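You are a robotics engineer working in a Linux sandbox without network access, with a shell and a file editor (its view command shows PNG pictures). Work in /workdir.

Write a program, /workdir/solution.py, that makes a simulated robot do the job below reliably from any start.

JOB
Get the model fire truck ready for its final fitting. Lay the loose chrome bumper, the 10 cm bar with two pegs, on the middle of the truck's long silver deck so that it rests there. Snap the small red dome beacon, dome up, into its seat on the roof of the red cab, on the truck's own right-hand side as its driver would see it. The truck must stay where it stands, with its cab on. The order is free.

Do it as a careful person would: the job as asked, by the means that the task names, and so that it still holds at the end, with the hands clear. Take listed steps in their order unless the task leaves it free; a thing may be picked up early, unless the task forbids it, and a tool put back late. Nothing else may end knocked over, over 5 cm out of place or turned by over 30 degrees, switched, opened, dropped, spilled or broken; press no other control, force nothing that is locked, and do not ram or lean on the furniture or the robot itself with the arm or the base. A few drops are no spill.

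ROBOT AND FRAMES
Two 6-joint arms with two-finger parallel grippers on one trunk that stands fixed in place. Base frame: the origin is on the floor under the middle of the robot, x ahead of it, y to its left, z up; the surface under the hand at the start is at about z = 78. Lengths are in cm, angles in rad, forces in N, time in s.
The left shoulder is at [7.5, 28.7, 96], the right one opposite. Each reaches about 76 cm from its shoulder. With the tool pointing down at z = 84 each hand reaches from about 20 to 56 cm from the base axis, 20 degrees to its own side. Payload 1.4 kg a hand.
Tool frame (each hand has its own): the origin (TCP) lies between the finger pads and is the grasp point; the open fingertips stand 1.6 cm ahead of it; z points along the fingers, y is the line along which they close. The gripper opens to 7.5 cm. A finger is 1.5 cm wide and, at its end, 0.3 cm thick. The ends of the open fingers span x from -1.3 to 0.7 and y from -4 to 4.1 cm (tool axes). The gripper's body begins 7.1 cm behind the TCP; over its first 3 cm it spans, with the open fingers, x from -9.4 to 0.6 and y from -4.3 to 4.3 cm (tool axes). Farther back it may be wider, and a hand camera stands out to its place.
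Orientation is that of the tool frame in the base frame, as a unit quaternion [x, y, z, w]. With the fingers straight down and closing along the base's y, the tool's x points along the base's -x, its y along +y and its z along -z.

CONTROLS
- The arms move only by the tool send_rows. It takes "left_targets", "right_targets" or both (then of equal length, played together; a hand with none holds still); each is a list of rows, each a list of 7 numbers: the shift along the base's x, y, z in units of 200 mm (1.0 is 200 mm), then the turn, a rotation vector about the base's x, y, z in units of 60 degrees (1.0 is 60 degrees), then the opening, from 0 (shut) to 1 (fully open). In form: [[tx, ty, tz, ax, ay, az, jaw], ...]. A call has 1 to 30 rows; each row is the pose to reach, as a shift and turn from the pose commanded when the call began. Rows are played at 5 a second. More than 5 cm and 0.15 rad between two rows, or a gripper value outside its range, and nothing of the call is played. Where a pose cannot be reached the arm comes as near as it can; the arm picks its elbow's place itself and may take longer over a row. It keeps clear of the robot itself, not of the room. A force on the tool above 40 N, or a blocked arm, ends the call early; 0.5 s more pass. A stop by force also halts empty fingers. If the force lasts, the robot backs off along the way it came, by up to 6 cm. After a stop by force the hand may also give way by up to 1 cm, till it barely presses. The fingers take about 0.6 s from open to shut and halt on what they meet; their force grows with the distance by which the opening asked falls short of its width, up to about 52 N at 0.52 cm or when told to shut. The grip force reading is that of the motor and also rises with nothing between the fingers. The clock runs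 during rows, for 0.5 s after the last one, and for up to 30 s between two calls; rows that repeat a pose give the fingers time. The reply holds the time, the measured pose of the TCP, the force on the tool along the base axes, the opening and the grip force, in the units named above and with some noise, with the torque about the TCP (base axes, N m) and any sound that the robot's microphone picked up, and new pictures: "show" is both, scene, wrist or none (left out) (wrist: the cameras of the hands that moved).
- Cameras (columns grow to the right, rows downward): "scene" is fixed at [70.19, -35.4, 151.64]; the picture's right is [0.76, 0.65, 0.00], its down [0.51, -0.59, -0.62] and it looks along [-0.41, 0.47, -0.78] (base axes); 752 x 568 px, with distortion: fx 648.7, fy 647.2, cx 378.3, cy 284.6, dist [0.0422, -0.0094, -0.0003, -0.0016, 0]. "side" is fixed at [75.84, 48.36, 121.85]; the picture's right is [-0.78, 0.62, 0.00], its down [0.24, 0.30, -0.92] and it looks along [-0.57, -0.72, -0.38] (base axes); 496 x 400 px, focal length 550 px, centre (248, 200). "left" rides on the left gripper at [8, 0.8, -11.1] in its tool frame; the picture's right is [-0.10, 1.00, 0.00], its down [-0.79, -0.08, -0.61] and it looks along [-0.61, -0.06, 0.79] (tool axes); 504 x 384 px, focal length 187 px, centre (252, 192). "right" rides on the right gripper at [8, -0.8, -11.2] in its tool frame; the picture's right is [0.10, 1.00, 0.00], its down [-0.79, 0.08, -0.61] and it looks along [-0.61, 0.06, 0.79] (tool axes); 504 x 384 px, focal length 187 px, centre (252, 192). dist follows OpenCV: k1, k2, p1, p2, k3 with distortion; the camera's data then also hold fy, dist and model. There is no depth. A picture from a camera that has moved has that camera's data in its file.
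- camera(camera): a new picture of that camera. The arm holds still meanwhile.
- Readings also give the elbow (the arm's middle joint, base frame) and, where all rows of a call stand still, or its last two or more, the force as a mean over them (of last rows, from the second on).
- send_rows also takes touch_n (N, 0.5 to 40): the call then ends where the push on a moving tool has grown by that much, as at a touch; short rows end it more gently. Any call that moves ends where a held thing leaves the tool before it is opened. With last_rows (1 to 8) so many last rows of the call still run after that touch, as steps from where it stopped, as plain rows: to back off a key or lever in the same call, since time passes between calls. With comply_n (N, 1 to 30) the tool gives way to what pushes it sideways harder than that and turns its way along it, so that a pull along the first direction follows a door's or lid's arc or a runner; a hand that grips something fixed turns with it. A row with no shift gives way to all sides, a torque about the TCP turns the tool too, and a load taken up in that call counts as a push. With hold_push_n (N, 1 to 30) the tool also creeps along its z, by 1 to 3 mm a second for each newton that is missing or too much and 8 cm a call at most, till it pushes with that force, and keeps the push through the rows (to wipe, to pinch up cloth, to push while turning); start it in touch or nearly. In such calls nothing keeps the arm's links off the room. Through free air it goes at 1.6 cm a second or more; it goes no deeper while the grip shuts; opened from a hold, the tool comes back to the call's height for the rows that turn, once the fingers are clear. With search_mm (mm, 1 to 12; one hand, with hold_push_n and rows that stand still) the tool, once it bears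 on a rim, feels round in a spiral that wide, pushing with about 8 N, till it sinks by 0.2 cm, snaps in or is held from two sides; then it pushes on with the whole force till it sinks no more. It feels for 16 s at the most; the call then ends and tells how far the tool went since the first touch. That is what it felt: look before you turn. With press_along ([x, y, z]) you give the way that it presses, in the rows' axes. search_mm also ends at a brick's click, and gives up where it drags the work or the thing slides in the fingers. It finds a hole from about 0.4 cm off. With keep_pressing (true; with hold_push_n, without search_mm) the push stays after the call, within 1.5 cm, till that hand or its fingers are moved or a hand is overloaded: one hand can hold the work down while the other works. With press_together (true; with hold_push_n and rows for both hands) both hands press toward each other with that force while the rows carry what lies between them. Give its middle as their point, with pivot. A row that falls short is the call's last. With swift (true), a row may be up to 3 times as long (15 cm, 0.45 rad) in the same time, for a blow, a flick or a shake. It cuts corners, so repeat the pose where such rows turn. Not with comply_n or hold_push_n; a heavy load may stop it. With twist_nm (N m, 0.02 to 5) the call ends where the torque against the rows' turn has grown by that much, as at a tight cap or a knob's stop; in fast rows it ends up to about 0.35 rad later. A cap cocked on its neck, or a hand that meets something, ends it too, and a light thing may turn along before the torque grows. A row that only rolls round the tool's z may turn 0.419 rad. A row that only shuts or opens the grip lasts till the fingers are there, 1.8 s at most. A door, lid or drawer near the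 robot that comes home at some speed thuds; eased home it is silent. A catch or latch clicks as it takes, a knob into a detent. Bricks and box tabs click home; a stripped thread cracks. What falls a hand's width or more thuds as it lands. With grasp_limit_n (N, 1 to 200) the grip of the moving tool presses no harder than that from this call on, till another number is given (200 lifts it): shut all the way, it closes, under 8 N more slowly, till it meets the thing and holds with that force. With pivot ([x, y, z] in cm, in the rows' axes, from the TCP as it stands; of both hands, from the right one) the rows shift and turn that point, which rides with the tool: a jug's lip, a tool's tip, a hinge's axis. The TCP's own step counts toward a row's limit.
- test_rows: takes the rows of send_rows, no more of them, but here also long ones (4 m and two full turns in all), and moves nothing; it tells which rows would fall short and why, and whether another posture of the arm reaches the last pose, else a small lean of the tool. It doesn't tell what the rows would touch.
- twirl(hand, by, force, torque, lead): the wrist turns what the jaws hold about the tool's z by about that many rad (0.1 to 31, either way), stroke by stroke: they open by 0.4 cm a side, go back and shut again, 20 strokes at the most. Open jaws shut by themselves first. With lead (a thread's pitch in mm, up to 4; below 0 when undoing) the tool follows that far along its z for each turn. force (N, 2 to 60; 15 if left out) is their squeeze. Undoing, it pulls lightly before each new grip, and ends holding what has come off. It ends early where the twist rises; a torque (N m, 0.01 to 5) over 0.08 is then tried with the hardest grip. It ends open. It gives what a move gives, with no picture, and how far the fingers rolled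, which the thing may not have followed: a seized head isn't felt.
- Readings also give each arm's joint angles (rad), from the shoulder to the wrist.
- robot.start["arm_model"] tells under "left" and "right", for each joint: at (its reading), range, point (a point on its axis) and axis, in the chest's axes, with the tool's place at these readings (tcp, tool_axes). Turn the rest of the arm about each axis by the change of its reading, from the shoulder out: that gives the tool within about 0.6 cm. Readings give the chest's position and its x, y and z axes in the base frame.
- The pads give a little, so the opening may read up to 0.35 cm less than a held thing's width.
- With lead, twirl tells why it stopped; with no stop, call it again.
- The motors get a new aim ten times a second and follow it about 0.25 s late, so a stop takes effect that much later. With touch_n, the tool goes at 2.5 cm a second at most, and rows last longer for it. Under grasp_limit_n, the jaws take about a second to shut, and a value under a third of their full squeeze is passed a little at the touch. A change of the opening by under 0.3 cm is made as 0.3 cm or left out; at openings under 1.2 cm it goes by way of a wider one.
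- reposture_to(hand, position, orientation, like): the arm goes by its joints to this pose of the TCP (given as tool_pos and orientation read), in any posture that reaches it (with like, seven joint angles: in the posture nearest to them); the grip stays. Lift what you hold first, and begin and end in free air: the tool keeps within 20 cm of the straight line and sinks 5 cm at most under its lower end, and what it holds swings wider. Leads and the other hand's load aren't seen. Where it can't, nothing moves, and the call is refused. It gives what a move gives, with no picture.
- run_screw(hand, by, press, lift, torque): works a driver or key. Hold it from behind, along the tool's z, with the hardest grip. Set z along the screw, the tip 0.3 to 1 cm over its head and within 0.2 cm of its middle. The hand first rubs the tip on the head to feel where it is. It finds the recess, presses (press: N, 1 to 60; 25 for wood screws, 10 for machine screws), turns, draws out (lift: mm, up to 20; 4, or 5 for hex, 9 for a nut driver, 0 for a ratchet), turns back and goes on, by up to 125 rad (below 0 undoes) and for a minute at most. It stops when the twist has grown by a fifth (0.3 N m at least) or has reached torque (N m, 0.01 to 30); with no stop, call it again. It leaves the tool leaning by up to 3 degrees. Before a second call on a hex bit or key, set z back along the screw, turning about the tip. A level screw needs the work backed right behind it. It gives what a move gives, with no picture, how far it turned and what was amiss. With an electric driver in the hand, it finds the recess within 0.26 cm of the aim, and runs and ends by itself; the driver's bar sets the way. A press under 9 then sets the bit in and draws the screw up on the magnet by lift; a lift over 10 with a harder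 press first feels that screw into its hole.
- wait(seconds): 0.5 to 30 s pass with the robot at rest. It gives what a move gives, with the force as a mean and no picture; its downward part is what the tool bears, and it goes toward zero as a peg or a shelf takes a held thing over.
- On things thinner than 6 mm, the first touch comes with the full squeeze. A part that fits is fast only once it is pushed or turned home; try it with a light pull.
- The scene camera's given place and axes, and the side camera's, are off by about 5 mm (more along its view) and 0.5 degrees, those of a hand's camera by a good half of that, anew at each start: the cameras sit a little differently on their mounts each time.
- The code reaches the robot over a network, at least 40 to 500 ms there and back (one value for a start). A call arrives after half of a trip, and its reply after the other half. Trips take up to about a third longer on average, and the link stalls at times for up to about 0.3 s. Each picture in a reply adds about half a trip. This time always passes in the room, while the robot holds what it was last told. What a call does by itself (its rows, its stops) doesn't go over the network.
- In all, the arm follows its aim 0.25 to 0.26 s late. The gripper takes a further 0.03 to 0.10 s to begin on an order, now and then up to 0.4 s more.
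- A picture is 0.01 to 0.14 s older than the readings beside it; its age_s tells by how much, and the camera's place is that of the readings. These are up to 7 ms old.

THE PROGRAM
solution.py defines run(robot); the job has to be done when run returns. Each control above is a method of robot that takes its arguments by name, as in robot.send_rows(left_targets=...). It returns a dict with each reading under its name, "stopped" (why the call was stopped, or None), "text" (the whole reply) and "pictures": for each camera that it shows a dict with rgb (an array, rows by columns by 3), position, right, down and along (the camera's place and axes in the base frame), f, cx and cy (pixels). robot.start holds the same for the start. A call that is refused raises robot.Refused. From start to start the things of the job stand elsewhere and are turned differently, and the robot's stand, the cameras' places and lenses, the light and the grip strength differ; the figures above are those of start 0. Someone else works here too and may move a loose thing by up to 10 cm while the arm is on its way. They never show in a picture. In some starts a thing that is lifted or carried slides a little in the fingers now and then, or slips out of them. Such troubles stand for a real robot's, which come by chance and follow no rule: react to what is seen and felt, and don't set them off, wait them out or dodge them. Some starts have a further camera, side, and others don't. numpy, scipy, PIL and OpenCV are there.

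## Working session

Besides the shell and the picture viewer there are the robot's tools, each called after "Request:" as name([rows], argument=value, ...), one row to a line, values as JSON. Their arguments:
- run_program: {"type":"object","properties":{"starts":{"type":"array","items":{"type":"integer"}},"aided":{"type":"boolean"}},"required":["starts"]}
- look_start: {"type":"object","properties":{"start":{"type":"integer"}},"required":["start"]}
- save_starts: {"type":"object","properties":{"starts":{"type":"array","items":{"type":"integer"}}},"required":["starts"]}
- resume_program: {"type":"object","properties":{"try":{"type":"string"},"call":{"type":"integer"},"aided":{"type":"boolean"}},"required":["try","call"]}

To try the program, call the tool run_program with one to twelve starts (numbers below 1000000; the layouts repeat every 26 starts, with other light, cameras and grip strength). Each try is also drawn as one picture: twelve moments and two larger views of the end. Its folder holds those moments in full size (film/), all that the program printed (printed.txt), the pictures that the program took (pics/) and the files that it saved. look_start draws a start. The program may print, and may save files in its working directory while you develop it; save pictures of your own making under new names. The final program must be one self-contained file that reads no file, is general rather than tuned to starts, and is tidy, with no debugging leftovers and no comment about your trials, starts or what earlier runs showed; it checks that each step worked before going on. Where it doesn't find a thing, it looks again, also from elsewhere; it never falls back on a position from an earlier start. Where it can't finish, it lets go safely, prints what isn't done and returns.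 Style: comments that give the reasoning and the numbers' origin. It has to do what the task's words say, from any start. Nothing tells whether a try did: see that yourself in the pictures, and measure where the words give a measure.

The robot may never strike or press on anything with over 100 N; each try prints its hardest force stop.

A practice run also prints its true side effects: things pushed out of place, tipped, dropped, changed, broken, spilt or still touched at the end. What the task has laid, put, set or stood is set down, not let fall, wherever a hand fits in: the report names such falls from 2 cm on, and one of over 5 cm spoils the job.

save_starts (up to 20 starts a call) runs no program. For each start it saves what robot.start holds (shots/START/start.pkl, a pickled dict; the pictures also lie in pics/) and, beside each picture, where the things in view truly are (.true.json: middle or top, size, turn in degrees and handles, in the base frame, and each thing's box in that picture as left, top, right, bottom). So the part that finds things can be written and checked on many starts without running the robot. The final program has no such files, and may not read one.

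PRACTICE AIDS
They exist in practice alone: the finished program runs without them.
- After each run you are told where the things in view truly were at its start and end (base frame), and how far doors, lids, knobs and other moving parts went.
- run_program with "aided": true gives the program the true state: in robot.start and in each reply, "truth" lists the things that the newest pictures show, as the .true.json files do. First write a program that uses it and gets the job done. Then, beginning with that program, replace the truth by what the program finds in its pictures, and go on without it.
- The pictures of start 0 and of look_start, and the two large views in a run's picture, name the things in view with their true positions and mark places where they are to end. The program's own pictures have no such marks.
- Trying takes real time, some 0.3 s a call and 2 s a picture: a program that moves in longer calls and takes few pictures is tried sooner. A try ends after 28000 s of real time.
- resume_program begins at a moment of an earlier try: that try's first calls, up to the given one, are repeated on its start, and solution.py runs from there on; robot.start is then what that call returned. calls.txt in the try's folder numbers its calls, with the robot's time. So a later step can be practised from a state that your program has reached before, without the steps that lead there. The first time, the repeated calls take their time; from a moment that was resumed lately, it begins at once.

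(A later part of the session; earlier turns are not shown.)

View /workdir/dev/m.png

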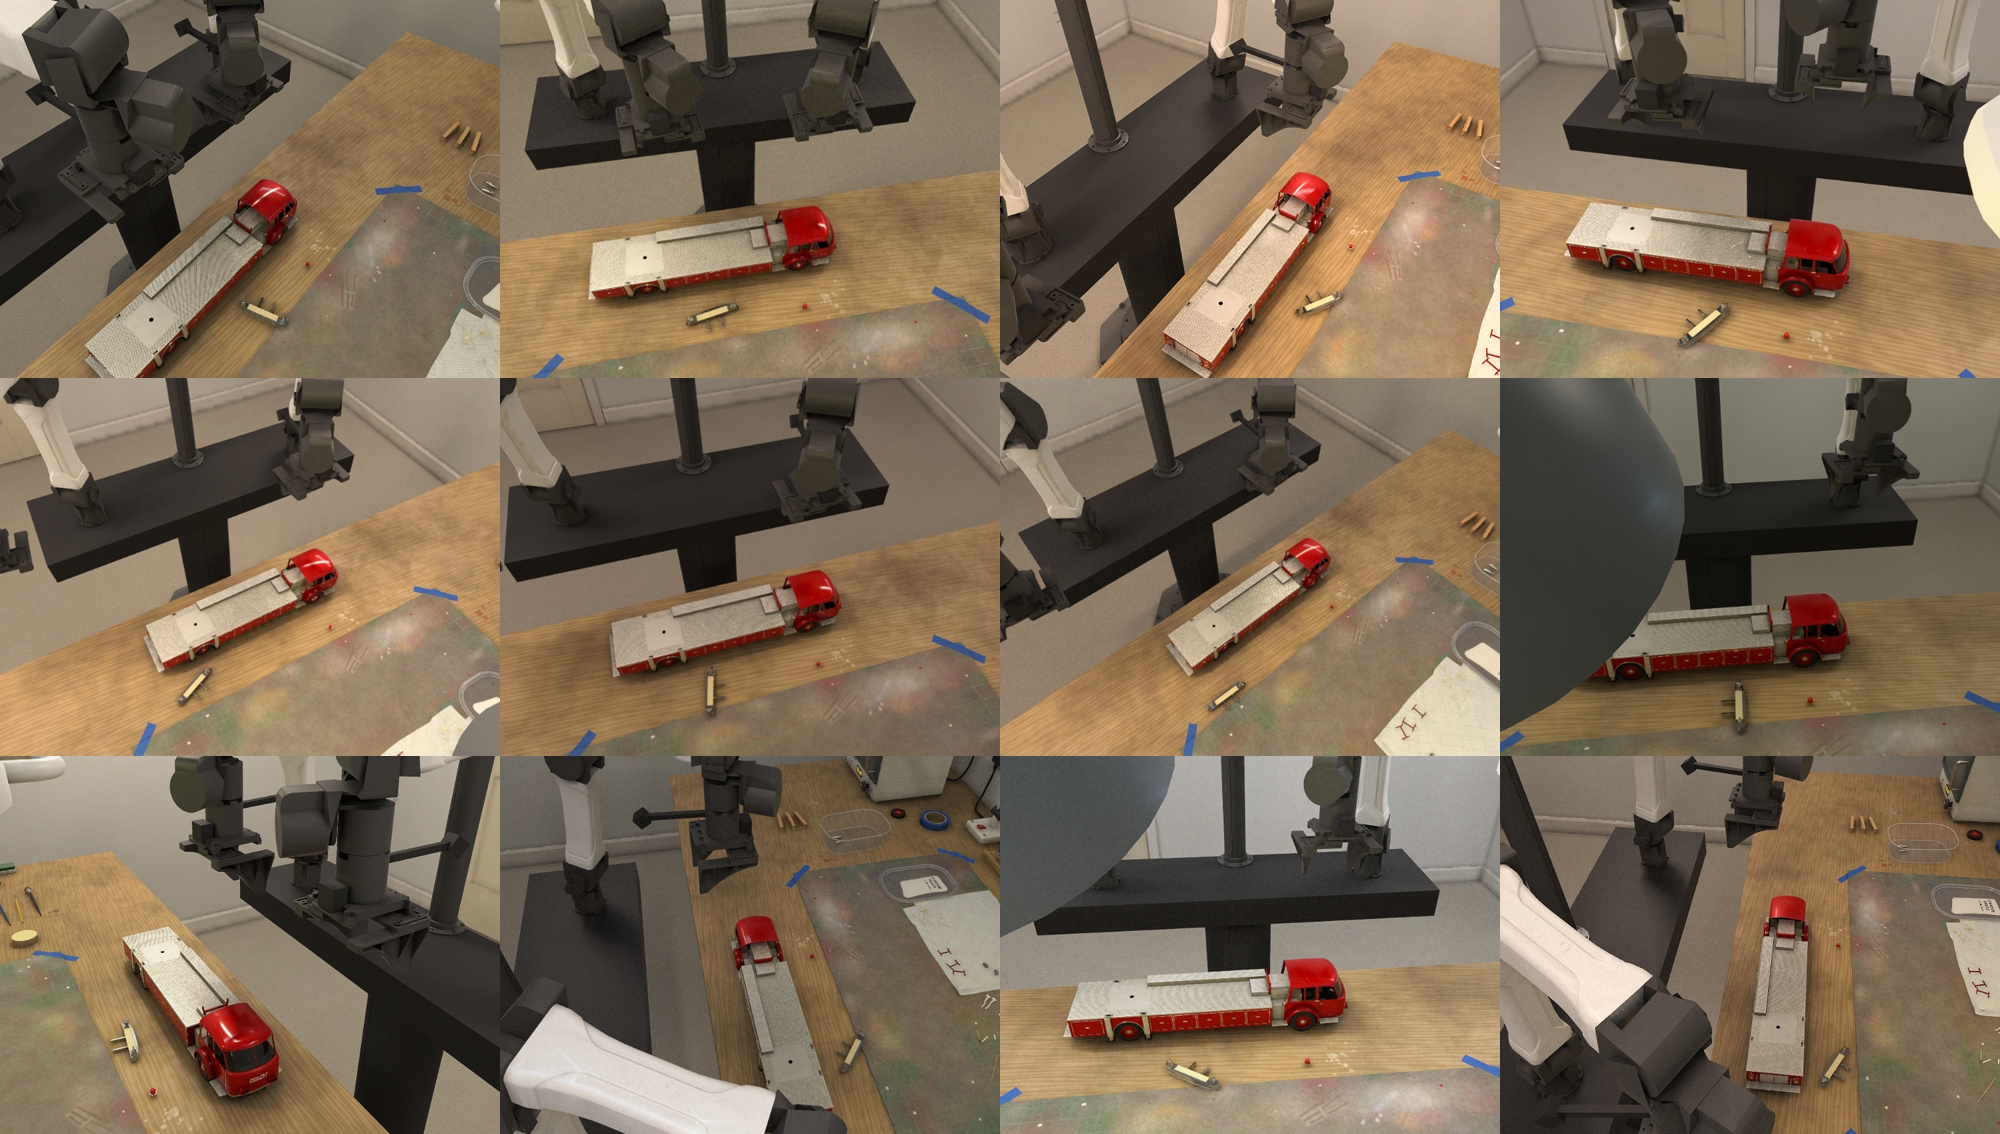

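```bash
cd /workdir; cat > dev/crop.py <<'E'
import pickle, json, glob, numpy as np, sys
from PIL import Image
name=sys.argv[1]; cam=sys.argv[2]; half=int(sys.argv[3]); starts=list(map(int,sys.argv[4:]))
ims=[]
for s in starts:
    T={t['name']:t for t in json.load(open(f'shots/{s}/pics/000_{cam}.true.json'))['things']}
    if name not in T or 'box' not in T[name]: continue
    l,t,r,b=T[name]['box']; cx=(l+r)//2; cy=(t+b)//2
    ims.append(Image.open(f'shots/{s}/pics/000_{cam}.png').convert('RGB').crop((cx-half,cy-half,cx+half,cy+half)).resize((450,450),Image.BICUBIC))
W=Image.new('RGB',(450*4,450*((len(ims)+3)//4)))
for i,im in enumerate(ims): W.paste(im,((i%4)*450,(i//4)*450))
W.save('dev/m.png')
E
python3 dev/crop.py "truck cab" scene 55 0 1 2 3 5 7 8 9 10 13 26 29; python3 -c "
import json
for s in (2,5,11):
  for t in json.load(open(f'shots/{s}/pics/000_right.true.json'))['things']+json.load(open(f'shots/{s}/pics/000_left.true.json'))['things']: 
    if 'wheel' not in t['name']: print(s,t)
"
```

```text
2 {'name': 'chrome bumper', 'centre': [52.1, -7.6, 79.4], 'size': [3.7, 9.6, 2.5], 'yaw': 147.0, 'tilt': 3, 'foot_top_z': [77.9, 80.8], 'box': [382, 227, 407, 248]}
2 {'name': 'truck deck', 'top': [40.2, -8.8, 83.8], 'size': [15.0, 5.0], 'yaw': -90.0}
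2 {'name': 'truck cab', 'centre': [40.0, 9.8, 83.8], 'size': [11.1, 9.9, 7.6], 'yaw': -90.0, 'tilt': 0, 'foot_top_z': [80.0, 87.6], 'box': [487, 235, 504, 247]}
2 {'name': 'boom rest', 'centre': [40.0, 2.3, 85.1], 'size': [0.3, 4.2, 2.7], 'yaw': -90.0, 'tilt': 0, 'foot_top_z': [83.8, 86.5], 'box': [496, 231, 504, 245]}
2 {'name': 'model fire truck', 'centre': [39.9, -7.9, 82.1], 'size': [45.2, 10.1, 6.6], 'yaw': -90.0, 'tilt': 0, 'foot_top_z': [78.7, 85.4], 'box': [324, 169, 504, 241]}
2 {'name': 'roof beacon', 'centre': [52.0, 7.0, 78.6], 'size': [0.9, 0.9, 1.2], 'yaw': -90.0, 'tilt': 0, 'foot_top_z': [78.0, 79.2]}
2 {'name': 'wax tin', 'centre': [60.5, -48.0, 78.7], 'size': [5.2, 5.2, 1.5], 'yaw': -90.0, 'tilt': 0, 'foot_top_z': [78.0, 79.5], 'box': [225, 225, 244, 241]}
2 {'name': 'dusting brush', 'centre': [55.7, -68.4, 78.5], 'size': [17.9, 1.8, 1.5], 'yaw': -89.0, 'tilt': 2, 'foot_top_z': [77.4, 79.6], 'box': [119, 204, 151, 211]}
2 {'name': 'cement brush', 'centre': [59.5, -66.1, 78.3], 'size': [17.2, 0.7, 0.6], 'yaw': -92.0, 'tilt': 1, 'foot_top_z': [77.8, 78.7]}
2 {'name': 'chrome bumper', 'centre': [52.1, -7.6, 79.4], 'size': [3.7, 9.6, 2.5], 'yaw': 147.0, 'tilt': 3, 'foot_top_z': [77.9, 80.8], 'box': [152, 207, 165, 217]}
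2 {'name': 'truck deck', 'top': [40.2, -8.8, 83.8], 'size': [15.0, 5.0], 'yaw': -90.0}
2 {'name': 'truck cab', 'centre': [40.0, 9.8, 83.8], 'size': [11.1, 9.9, 7.6], 'yaw': -90.0, 'tilt': 0, 'foot_top_z': [80.0, 87.6], 'box': [206, 142, 276, 209]}
2 {'name': 'boom rest', 'centre': [40.0, 2.3, 85.1], 'size': [0.3, 4.2, 2.7], 'yaw': -90.0, 'tilt': 0, 'foot_top_z': [83.8, 86.5]}
2 {'name': 'model fire truck', 'centre': [39.9, -7.9, 82.1], 'size': [45.2, 10.1, 6.6], 'yaw': -90.0, 'tilt': 0, 'foot_top_z': [78.7, 85.4], 'box': [0, 140, 272, 212]}
2 {'name': 'roof beacon', 'centre': [52.0, 7.0, 78.6], 'size': [0.9, 0.9, 1.2], 'yaw': -90.0, 'tilt': 0, 'foot_top_z': [78.0, 79.2]}
2 {'name': 'wax tin', 'centre': [60.5, -48.0, 78.7], 'size': [5.2, 5.2, 1.5], 'yaw': -90.0, 'tilt': 0, 'foot_top_z': [78.0, 79.5], 'box': [20, 238, 48, 254]}
2 {'name': 'dusting brush', 'centre': [55.7, -68.4, 78.5], 'size': [17.9, 1.8, 1.5], 'yaw': -89.0, 'tilt': 2, 'foot_top_z': [77.4, 79.6]}
2 {'name': 'cement brush', 'centre': [59.5, -66.1, 78.3], 'size': [17.2, 0.7, 0.6], 'yaw': -92.0, 'tilt': 1, 'foot_top_z': [77.8, 78.7]}
5 {'name': 'chrome bumper', 'centre': [51.8, -8.2, 79.4], 'size': [3.7, 9.6, 2.5], 'yaw': 76.0, 'tilt': 2, 'foot_top_z': [78.0, 80.8], 'box': [367, 233, 386, 246]}
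5 {'name': 'truck deck', 'top': [40.2, -3.8, 83.8], 'size': [15.0, 5.0], 'yaw': -90.0}
5 {'name': 'truck cab', 'centre': [40.0, 14.8, 83.8], 'size': [11.1, 9.9, 7.6], 'yaw': -90.0, 'tilt': 0, 'foot_top_z': [80.0, 87.6], 'box': [481, 198, 504, 249]}
5 {'name': 'boom rest', 'centre': [40.0, 7.3, 85.1], 'size': [0.3, 4.2, 2.7], 'yaw': -90.0, 'tilt': 0, 'foot_top_z': [83.8, 86.5], 'box': [491, 219, 504, 244]}
5 {'name': 'model fire truck', 'centre': [39.9, -2.9, 82.1], 'size': [45.2, 10.1, 6.6], 'yaw': -90.0, 'tilt': 0, 'foot_top_z': [78.7, 85.4], 'box': [327, 176, 504, 242]}
5 {'name': 'roof beacon', 'centre': [52.0, 12.0, 78.6], 'size': [0.9, 0.9, 1.2], 'yaw': -90.0, 'tilt': 0, 'foot_top_z': [78.0, 79.2]}
5 {'name': 'wax tin', 'centre': [60.5, -43.0, 78.7], 'size': [5.2, 5.2, 1.5], 'yaw': -90.0, 'tilt': 0, 'foot_top_z': [78.0, 79.5], 'box': [221, 244, 242, 262]}
5 {'name': 'dusting brush', 'centre': [55.7, -63.4, 78.5], 'size': [17.9, 1.8, 1.5], 'yaw': -89.0, 'tilt': 2, 'foot_top_z': [77.4, 79.6], 'box': [102, 227, 129, 234]}
5 {'name': 'cement brush', 'centre': [59.5, -61.1, 78.3], 'size': [17.2, 0.7, 0.6], 'yaw': -92.0, 'tilt': 1, 'foot_top_z': [77.8, 78.7]}
5 {'name': 'wide paint brush', 'centre': [63.0, -61.2, 78.4], 'size': [17.4, 0.9, 0.8], 'yaw': -86.0, 'tilt': 1, 'foot_top_z': [77.8, 79.0]}
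5 {'name': 'chrome bumper', 'centre': [51.8, -8.2, 79.4], 'size': [3.7, 9.6, 2.5], 'yaw': 76.0, 'tilt': 2, 'foot_top_z': [78.0, 80.8], 'box': [153, 207, 167, 220]}
5 {'name': 'truck deck', 'top': [40.2, -3.8, 83.8], 'size': [15.0, 5.0], 'yaw': -90.0}
5 {'name': 'truck cab', 'centre': [40.0, 14.8, 83.8], 'size': [11.1, 9.9, 7.6], 'yaw': -90.0, 'tilt': 0, 'foot_top_z': [80.0, 87.6], 'box': [217, 145, 285, 211]}
5 {'name': 'boom rest', 'centre': [40.0, 7.3, 85.1], 'size': [0.3, 4.2, 2.7], 'yaw': -90.0, 'tilt': 0, 'foot_top_z': [83.8, 86.5], 'box': [206, 176, 213, 204]}
5 {'name': 'model fire truck', 'centre': [39.9, -2.9, 82.1], 'size': [45.2, 10.1, 6.6], 'yaw': -90.0, 'tilt': 0, 'foot_top_z': [78.7, 85.4], 'box': [21, 143, 281, 212]}
5 {'name': 'roof beacon', 'centre': [52.0, 12.0, 78.6], 'size': [0.9, 0.9, 1.2], 'yaw': -90.0, 'tilt': 0, 'foot_top_z': [78.0, 79.2]}
5 {'name': 'wax tin', 'centre': [60.5, -43.0, 78.7], 'size': [5.2, 5.2, 1.5], 'yaw': -90.0, 'tilt': 0, 'foot_top_z': [78.0, 79.5], 'box': [41, 234, 67, 249]}
5 {'name': 'dusting brush', 'centre': [55.7, -63.4, 78.5], 'size': [17.9, 1.8, 1.5], 'yaw': -89.0, 'tilt': 2, 'foot_top_z': [77.4, 79.6]}
5 {'name': 'cement brush', 'centre': [59.5, -61.1, 78.3], 'size': [17.2, 0.7, 0.6], 'yaw': -92.0, 'tilt': 1, 'foot_top_z': [77.8, 78.7], 'box': [0, 239, 24, 241]}
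5 {'name': 'wide paint brush', 'centre': [63.0, -61.2, 78.4], 'size': [17.4, 0.9, 0.8], 'yaw': -86.0, 'tilt': 1, 'foot_top_z': [77.8, 79.0], 'box': [0, 244, 32, 250]}
11 {'name': 'chrome bumper', 'centre': [51.5, -19.3, 79.2], 'size': [3.7, 9.6, 2.5], 'yaw': -30.0, 'tilt': 0, 'foot_top_z': [78.0, 80.5], 'box': [340, 213, 368, 236]}
11 {'name': 'truck deck', 'top': [40.2, -3.8, 83.8], 'size': [15.0, 5.0], 'yaw': -90.0}
11 {'name': 'truck cab', 'centre': [40.0, 14.8, 83.8], 'size': [11.1, 9.9, 7.6], 'yaw': -90.0, 'tilt': 0, 'foot_top_z': [80.0, 87.6]}
11 {'name': 'boom rest', 'centre': [40.0, 7.4, 85.1], 'size': [0.3, 4.2, 2.7], 'yaw': -90.0, 'tilt': 0, 'foot_top_z': [83.8, 86.5]}
11 {'name': 'model fire truck', 'centre': [39.9, -2.9, 82.1], 'size': [45.2, 10.1, 6.6], 'yaw': -90.0, 'tilt': 0, 'foot_top_z': [78.7, 85.4], 'box': [341, 169, 504, 240]}
11 {'name': 'roof beacon', 'centre': [52.0, 12.0, 78.6], 'size': [0.9, 0.9, 1.2], 'yaw': -90.0, 'tilt': 0, 'foot_top_z': [78.0, 79.2]}
11 {'name': 'wax tin', 'centre': [60.5, -43.0, 78.7], 'size': [5.2, 5.2, 1.5], 'yaw': -90.0, 'tilt': 0, 'foot_top_z': [78.0, 79.5], 'box': [241, 228, 261, 244]}
11 {'name': 'dusting brush', 'centre': [55.7, -63.4, 78.5], 'size': [17.9, 1.8, 1.5], 'yaw': -89.0, 'tilt': 2, 'foot_top_z': [77.4, 79.6], 'box': [136, 209, 209, 218]}
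11 {'name': 'cement brush', 'centre': [59.5, -61.1, 78.3], 'size': [17.2, 0.7, 0.6], 'yaw': -92.0, 'tilt': 1, 'foot_top_z': [77.8, 78.7]}
11 {'name': 'wide paint brush', 'centre': [63.0, -61.2, 78.4], 'size': [17.4, 0.9, 0.8], 'yaw': -86.0, 'tilt': 1, 'foot_top_z': [77.8, 79.0], 'box': [197, 232, 217, 235]}
11 {'name': 'chrome bumper', 'centre': [51.5, -19.3, 79.2], 'size': [3.7, 9.6, 2.5], 'yaw': -30.0, 'tilt': 0, 'foot_top_z': [78.0, 80.5], 'box': [107, 218, 146, 232]}
11 {'name': 'truck deck', 'top': [40.2, -3.8, 83.8], 'size': [15.0, 5.0], 'yaw': -90.0}
11 {'name': 'truck cab', 'centre': [40.0, 14.8, 83.8], 'size': [11.1, 9.9, 7.6], 'yaw': -90.0, 'tilt': 0, 'foot_top_z': [80.0, 87.6], 'box': [208, 154, 270, 213]}
11 {'name': 'boom rest', 'centre': [40.0, 7.4, 85.1], 'size': [0.3, 4.2, 2.7], 'yaw': -90.0, 'tilt': 0, 'foot_top_z': [83.8, 86.5]}
11 {'name': 'model fire truck', 'centre': [39.9, -2.9, 82.1], 'size': [45.2, 10.1, 6.6], 'yaw': -90.0, 'tilt': 0, 'foot_top_z': [78.7, 85.4], 'box': [45, 152, 266, 223]}
11 {'name': 'roof beacon', 'centre': [52.0, 12.0, 78.6], 'size': [0.9, 0.9, 1.2], 'yaw': -90.0, 'tilt': 0, 'foot_top_z': [78.0, 79.2]}
11 {'name': 'wax tin', 'centre': [60.5, -43.0, 78.7], 'size': [5.2, 5.2, 1.5], 'yaw': -90.0, 'tilt': 0, 'foot_top_z': [78.0, 79.5], 'box': [58, 247, 81, 261]}
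11 {'name': 'dusting brush', 'centre': [55.7, -63.4, 78.5], 'size': [17.9, 1.8, 1.5], 'yaw': -89.0, 'tilt': 2, 'foot_top_z': [77.4, 79.6], 'box': [0, 245, 27, 251]}
11 {'name': 'cement brush', 'centre': [59.5, -61.1, 78.3], 'size': [17.2, 0.7, 0.6], 'yaw': -92.0, 'tilt': 1, 'foot_top_z': [77.8, 78.7], 'box': [0, 253, 44, 258]}
11 {'name': 'wide paint brush', 'centre': [63.0, -61.2, 78.4], 'size': [17.4, 0.9, 0.8], 'yaw': -86.0, 'tilt': 1, 'foot_top_z': [77.8, 79.0], 'box': [5, 258, 50, 267]}
```

View /workdir/dev/m.png

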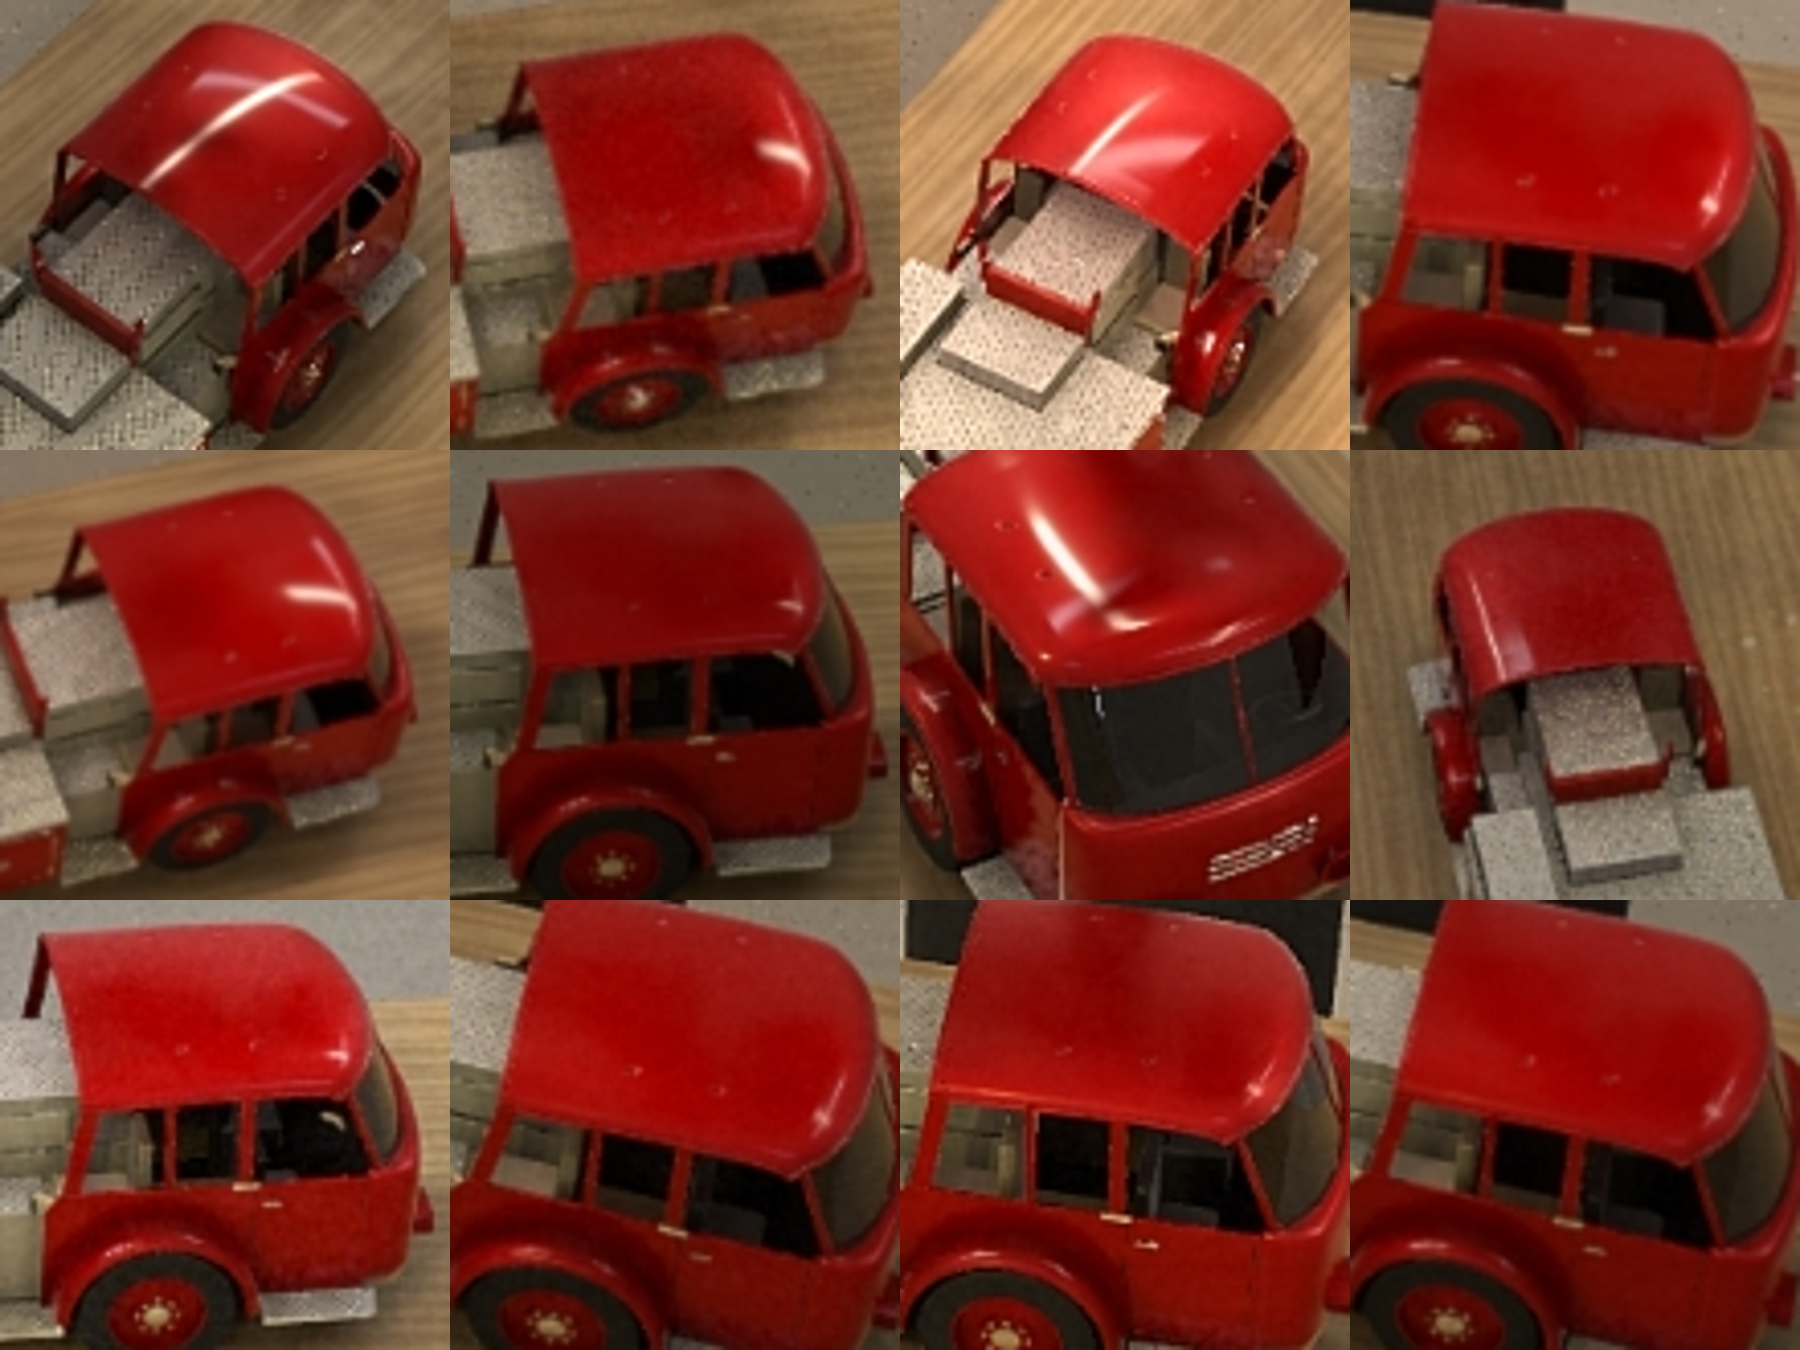

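Request:
look_start(start=8)

```text
time_s: 0.0
left_tool_pos: [28.57, 17.38, 98.72]
left_orientation: [0.0, 1.0, -0.002, 0.002]
left_wrist_force: [0.7, 0.3, 0.7]
left_moment: [0.01, 0.0, 0.0]
left_gripper_width: 7.5
left_grasp_force: 0.0
left_joint angles: [0.436, 0.091, 0.0, 1.702, 1.342, 1.569, 0.438]
left_elbow: [9.99, 28.1, 122.3]
right_tool_pos: [31.78, -10.84, 98.78]
right_orientation: [0.0, 1.0, -0.002, 0.004]
right_wrist_force: [0.3, 0.5, 0.2]
right_moment: [0.02, 0.02, 0.0]
right_gripper_width: 7.5
right_grasp_force: 0.1
right_joint angles: [0.569, 0.326, 0.0, 1.412, 1.398, 1.578, 0.571]
right_elbow: [14.81, -24.43, 120.99]
chest position: [-0.0, -0.01, 95.99]
chest axes: [[1.0, -0.0002, 0.0], [0.0002, 1.0, 0.0], [0.0, 0.0, 1.0]]
pictures: runs/003_start8/pics/000_scene.png, runs/003_start8/pics/000_right.png, runs/003_start8/pics/000_left.png, runs/003_start8/pics/000_side.png
```

View /workdir/runs/003_start8/pics/000_scene.png

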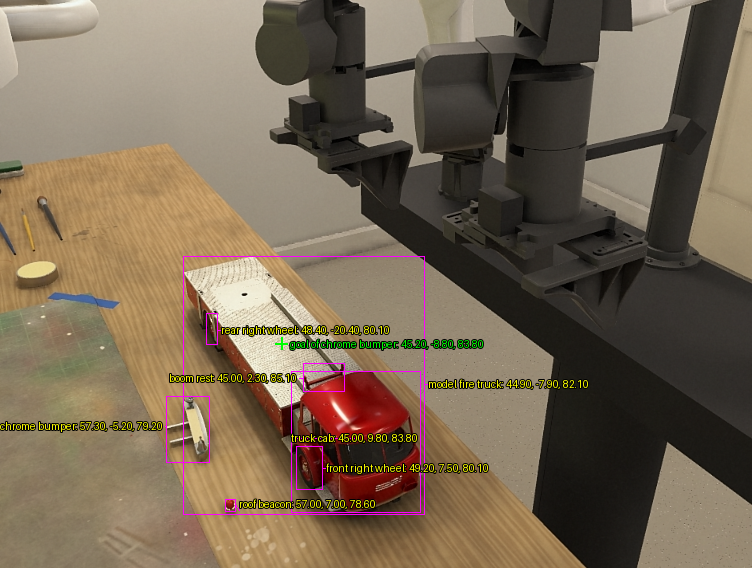

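```bash
cd /workdir; python3 dev/crop.py "roof beacon" scene 14 0 1 2 3 5 7 8 9 10 13 26 29; cp dev/m.png dev/m1.png;  python3 dev/crop.py "chrome bumper" scene 55 0 1 2 3 5 7 8 9 10 13 26 29; ls runs runs/*
```

```text
runs:
003_start8

runs/003_start8:
pics
```

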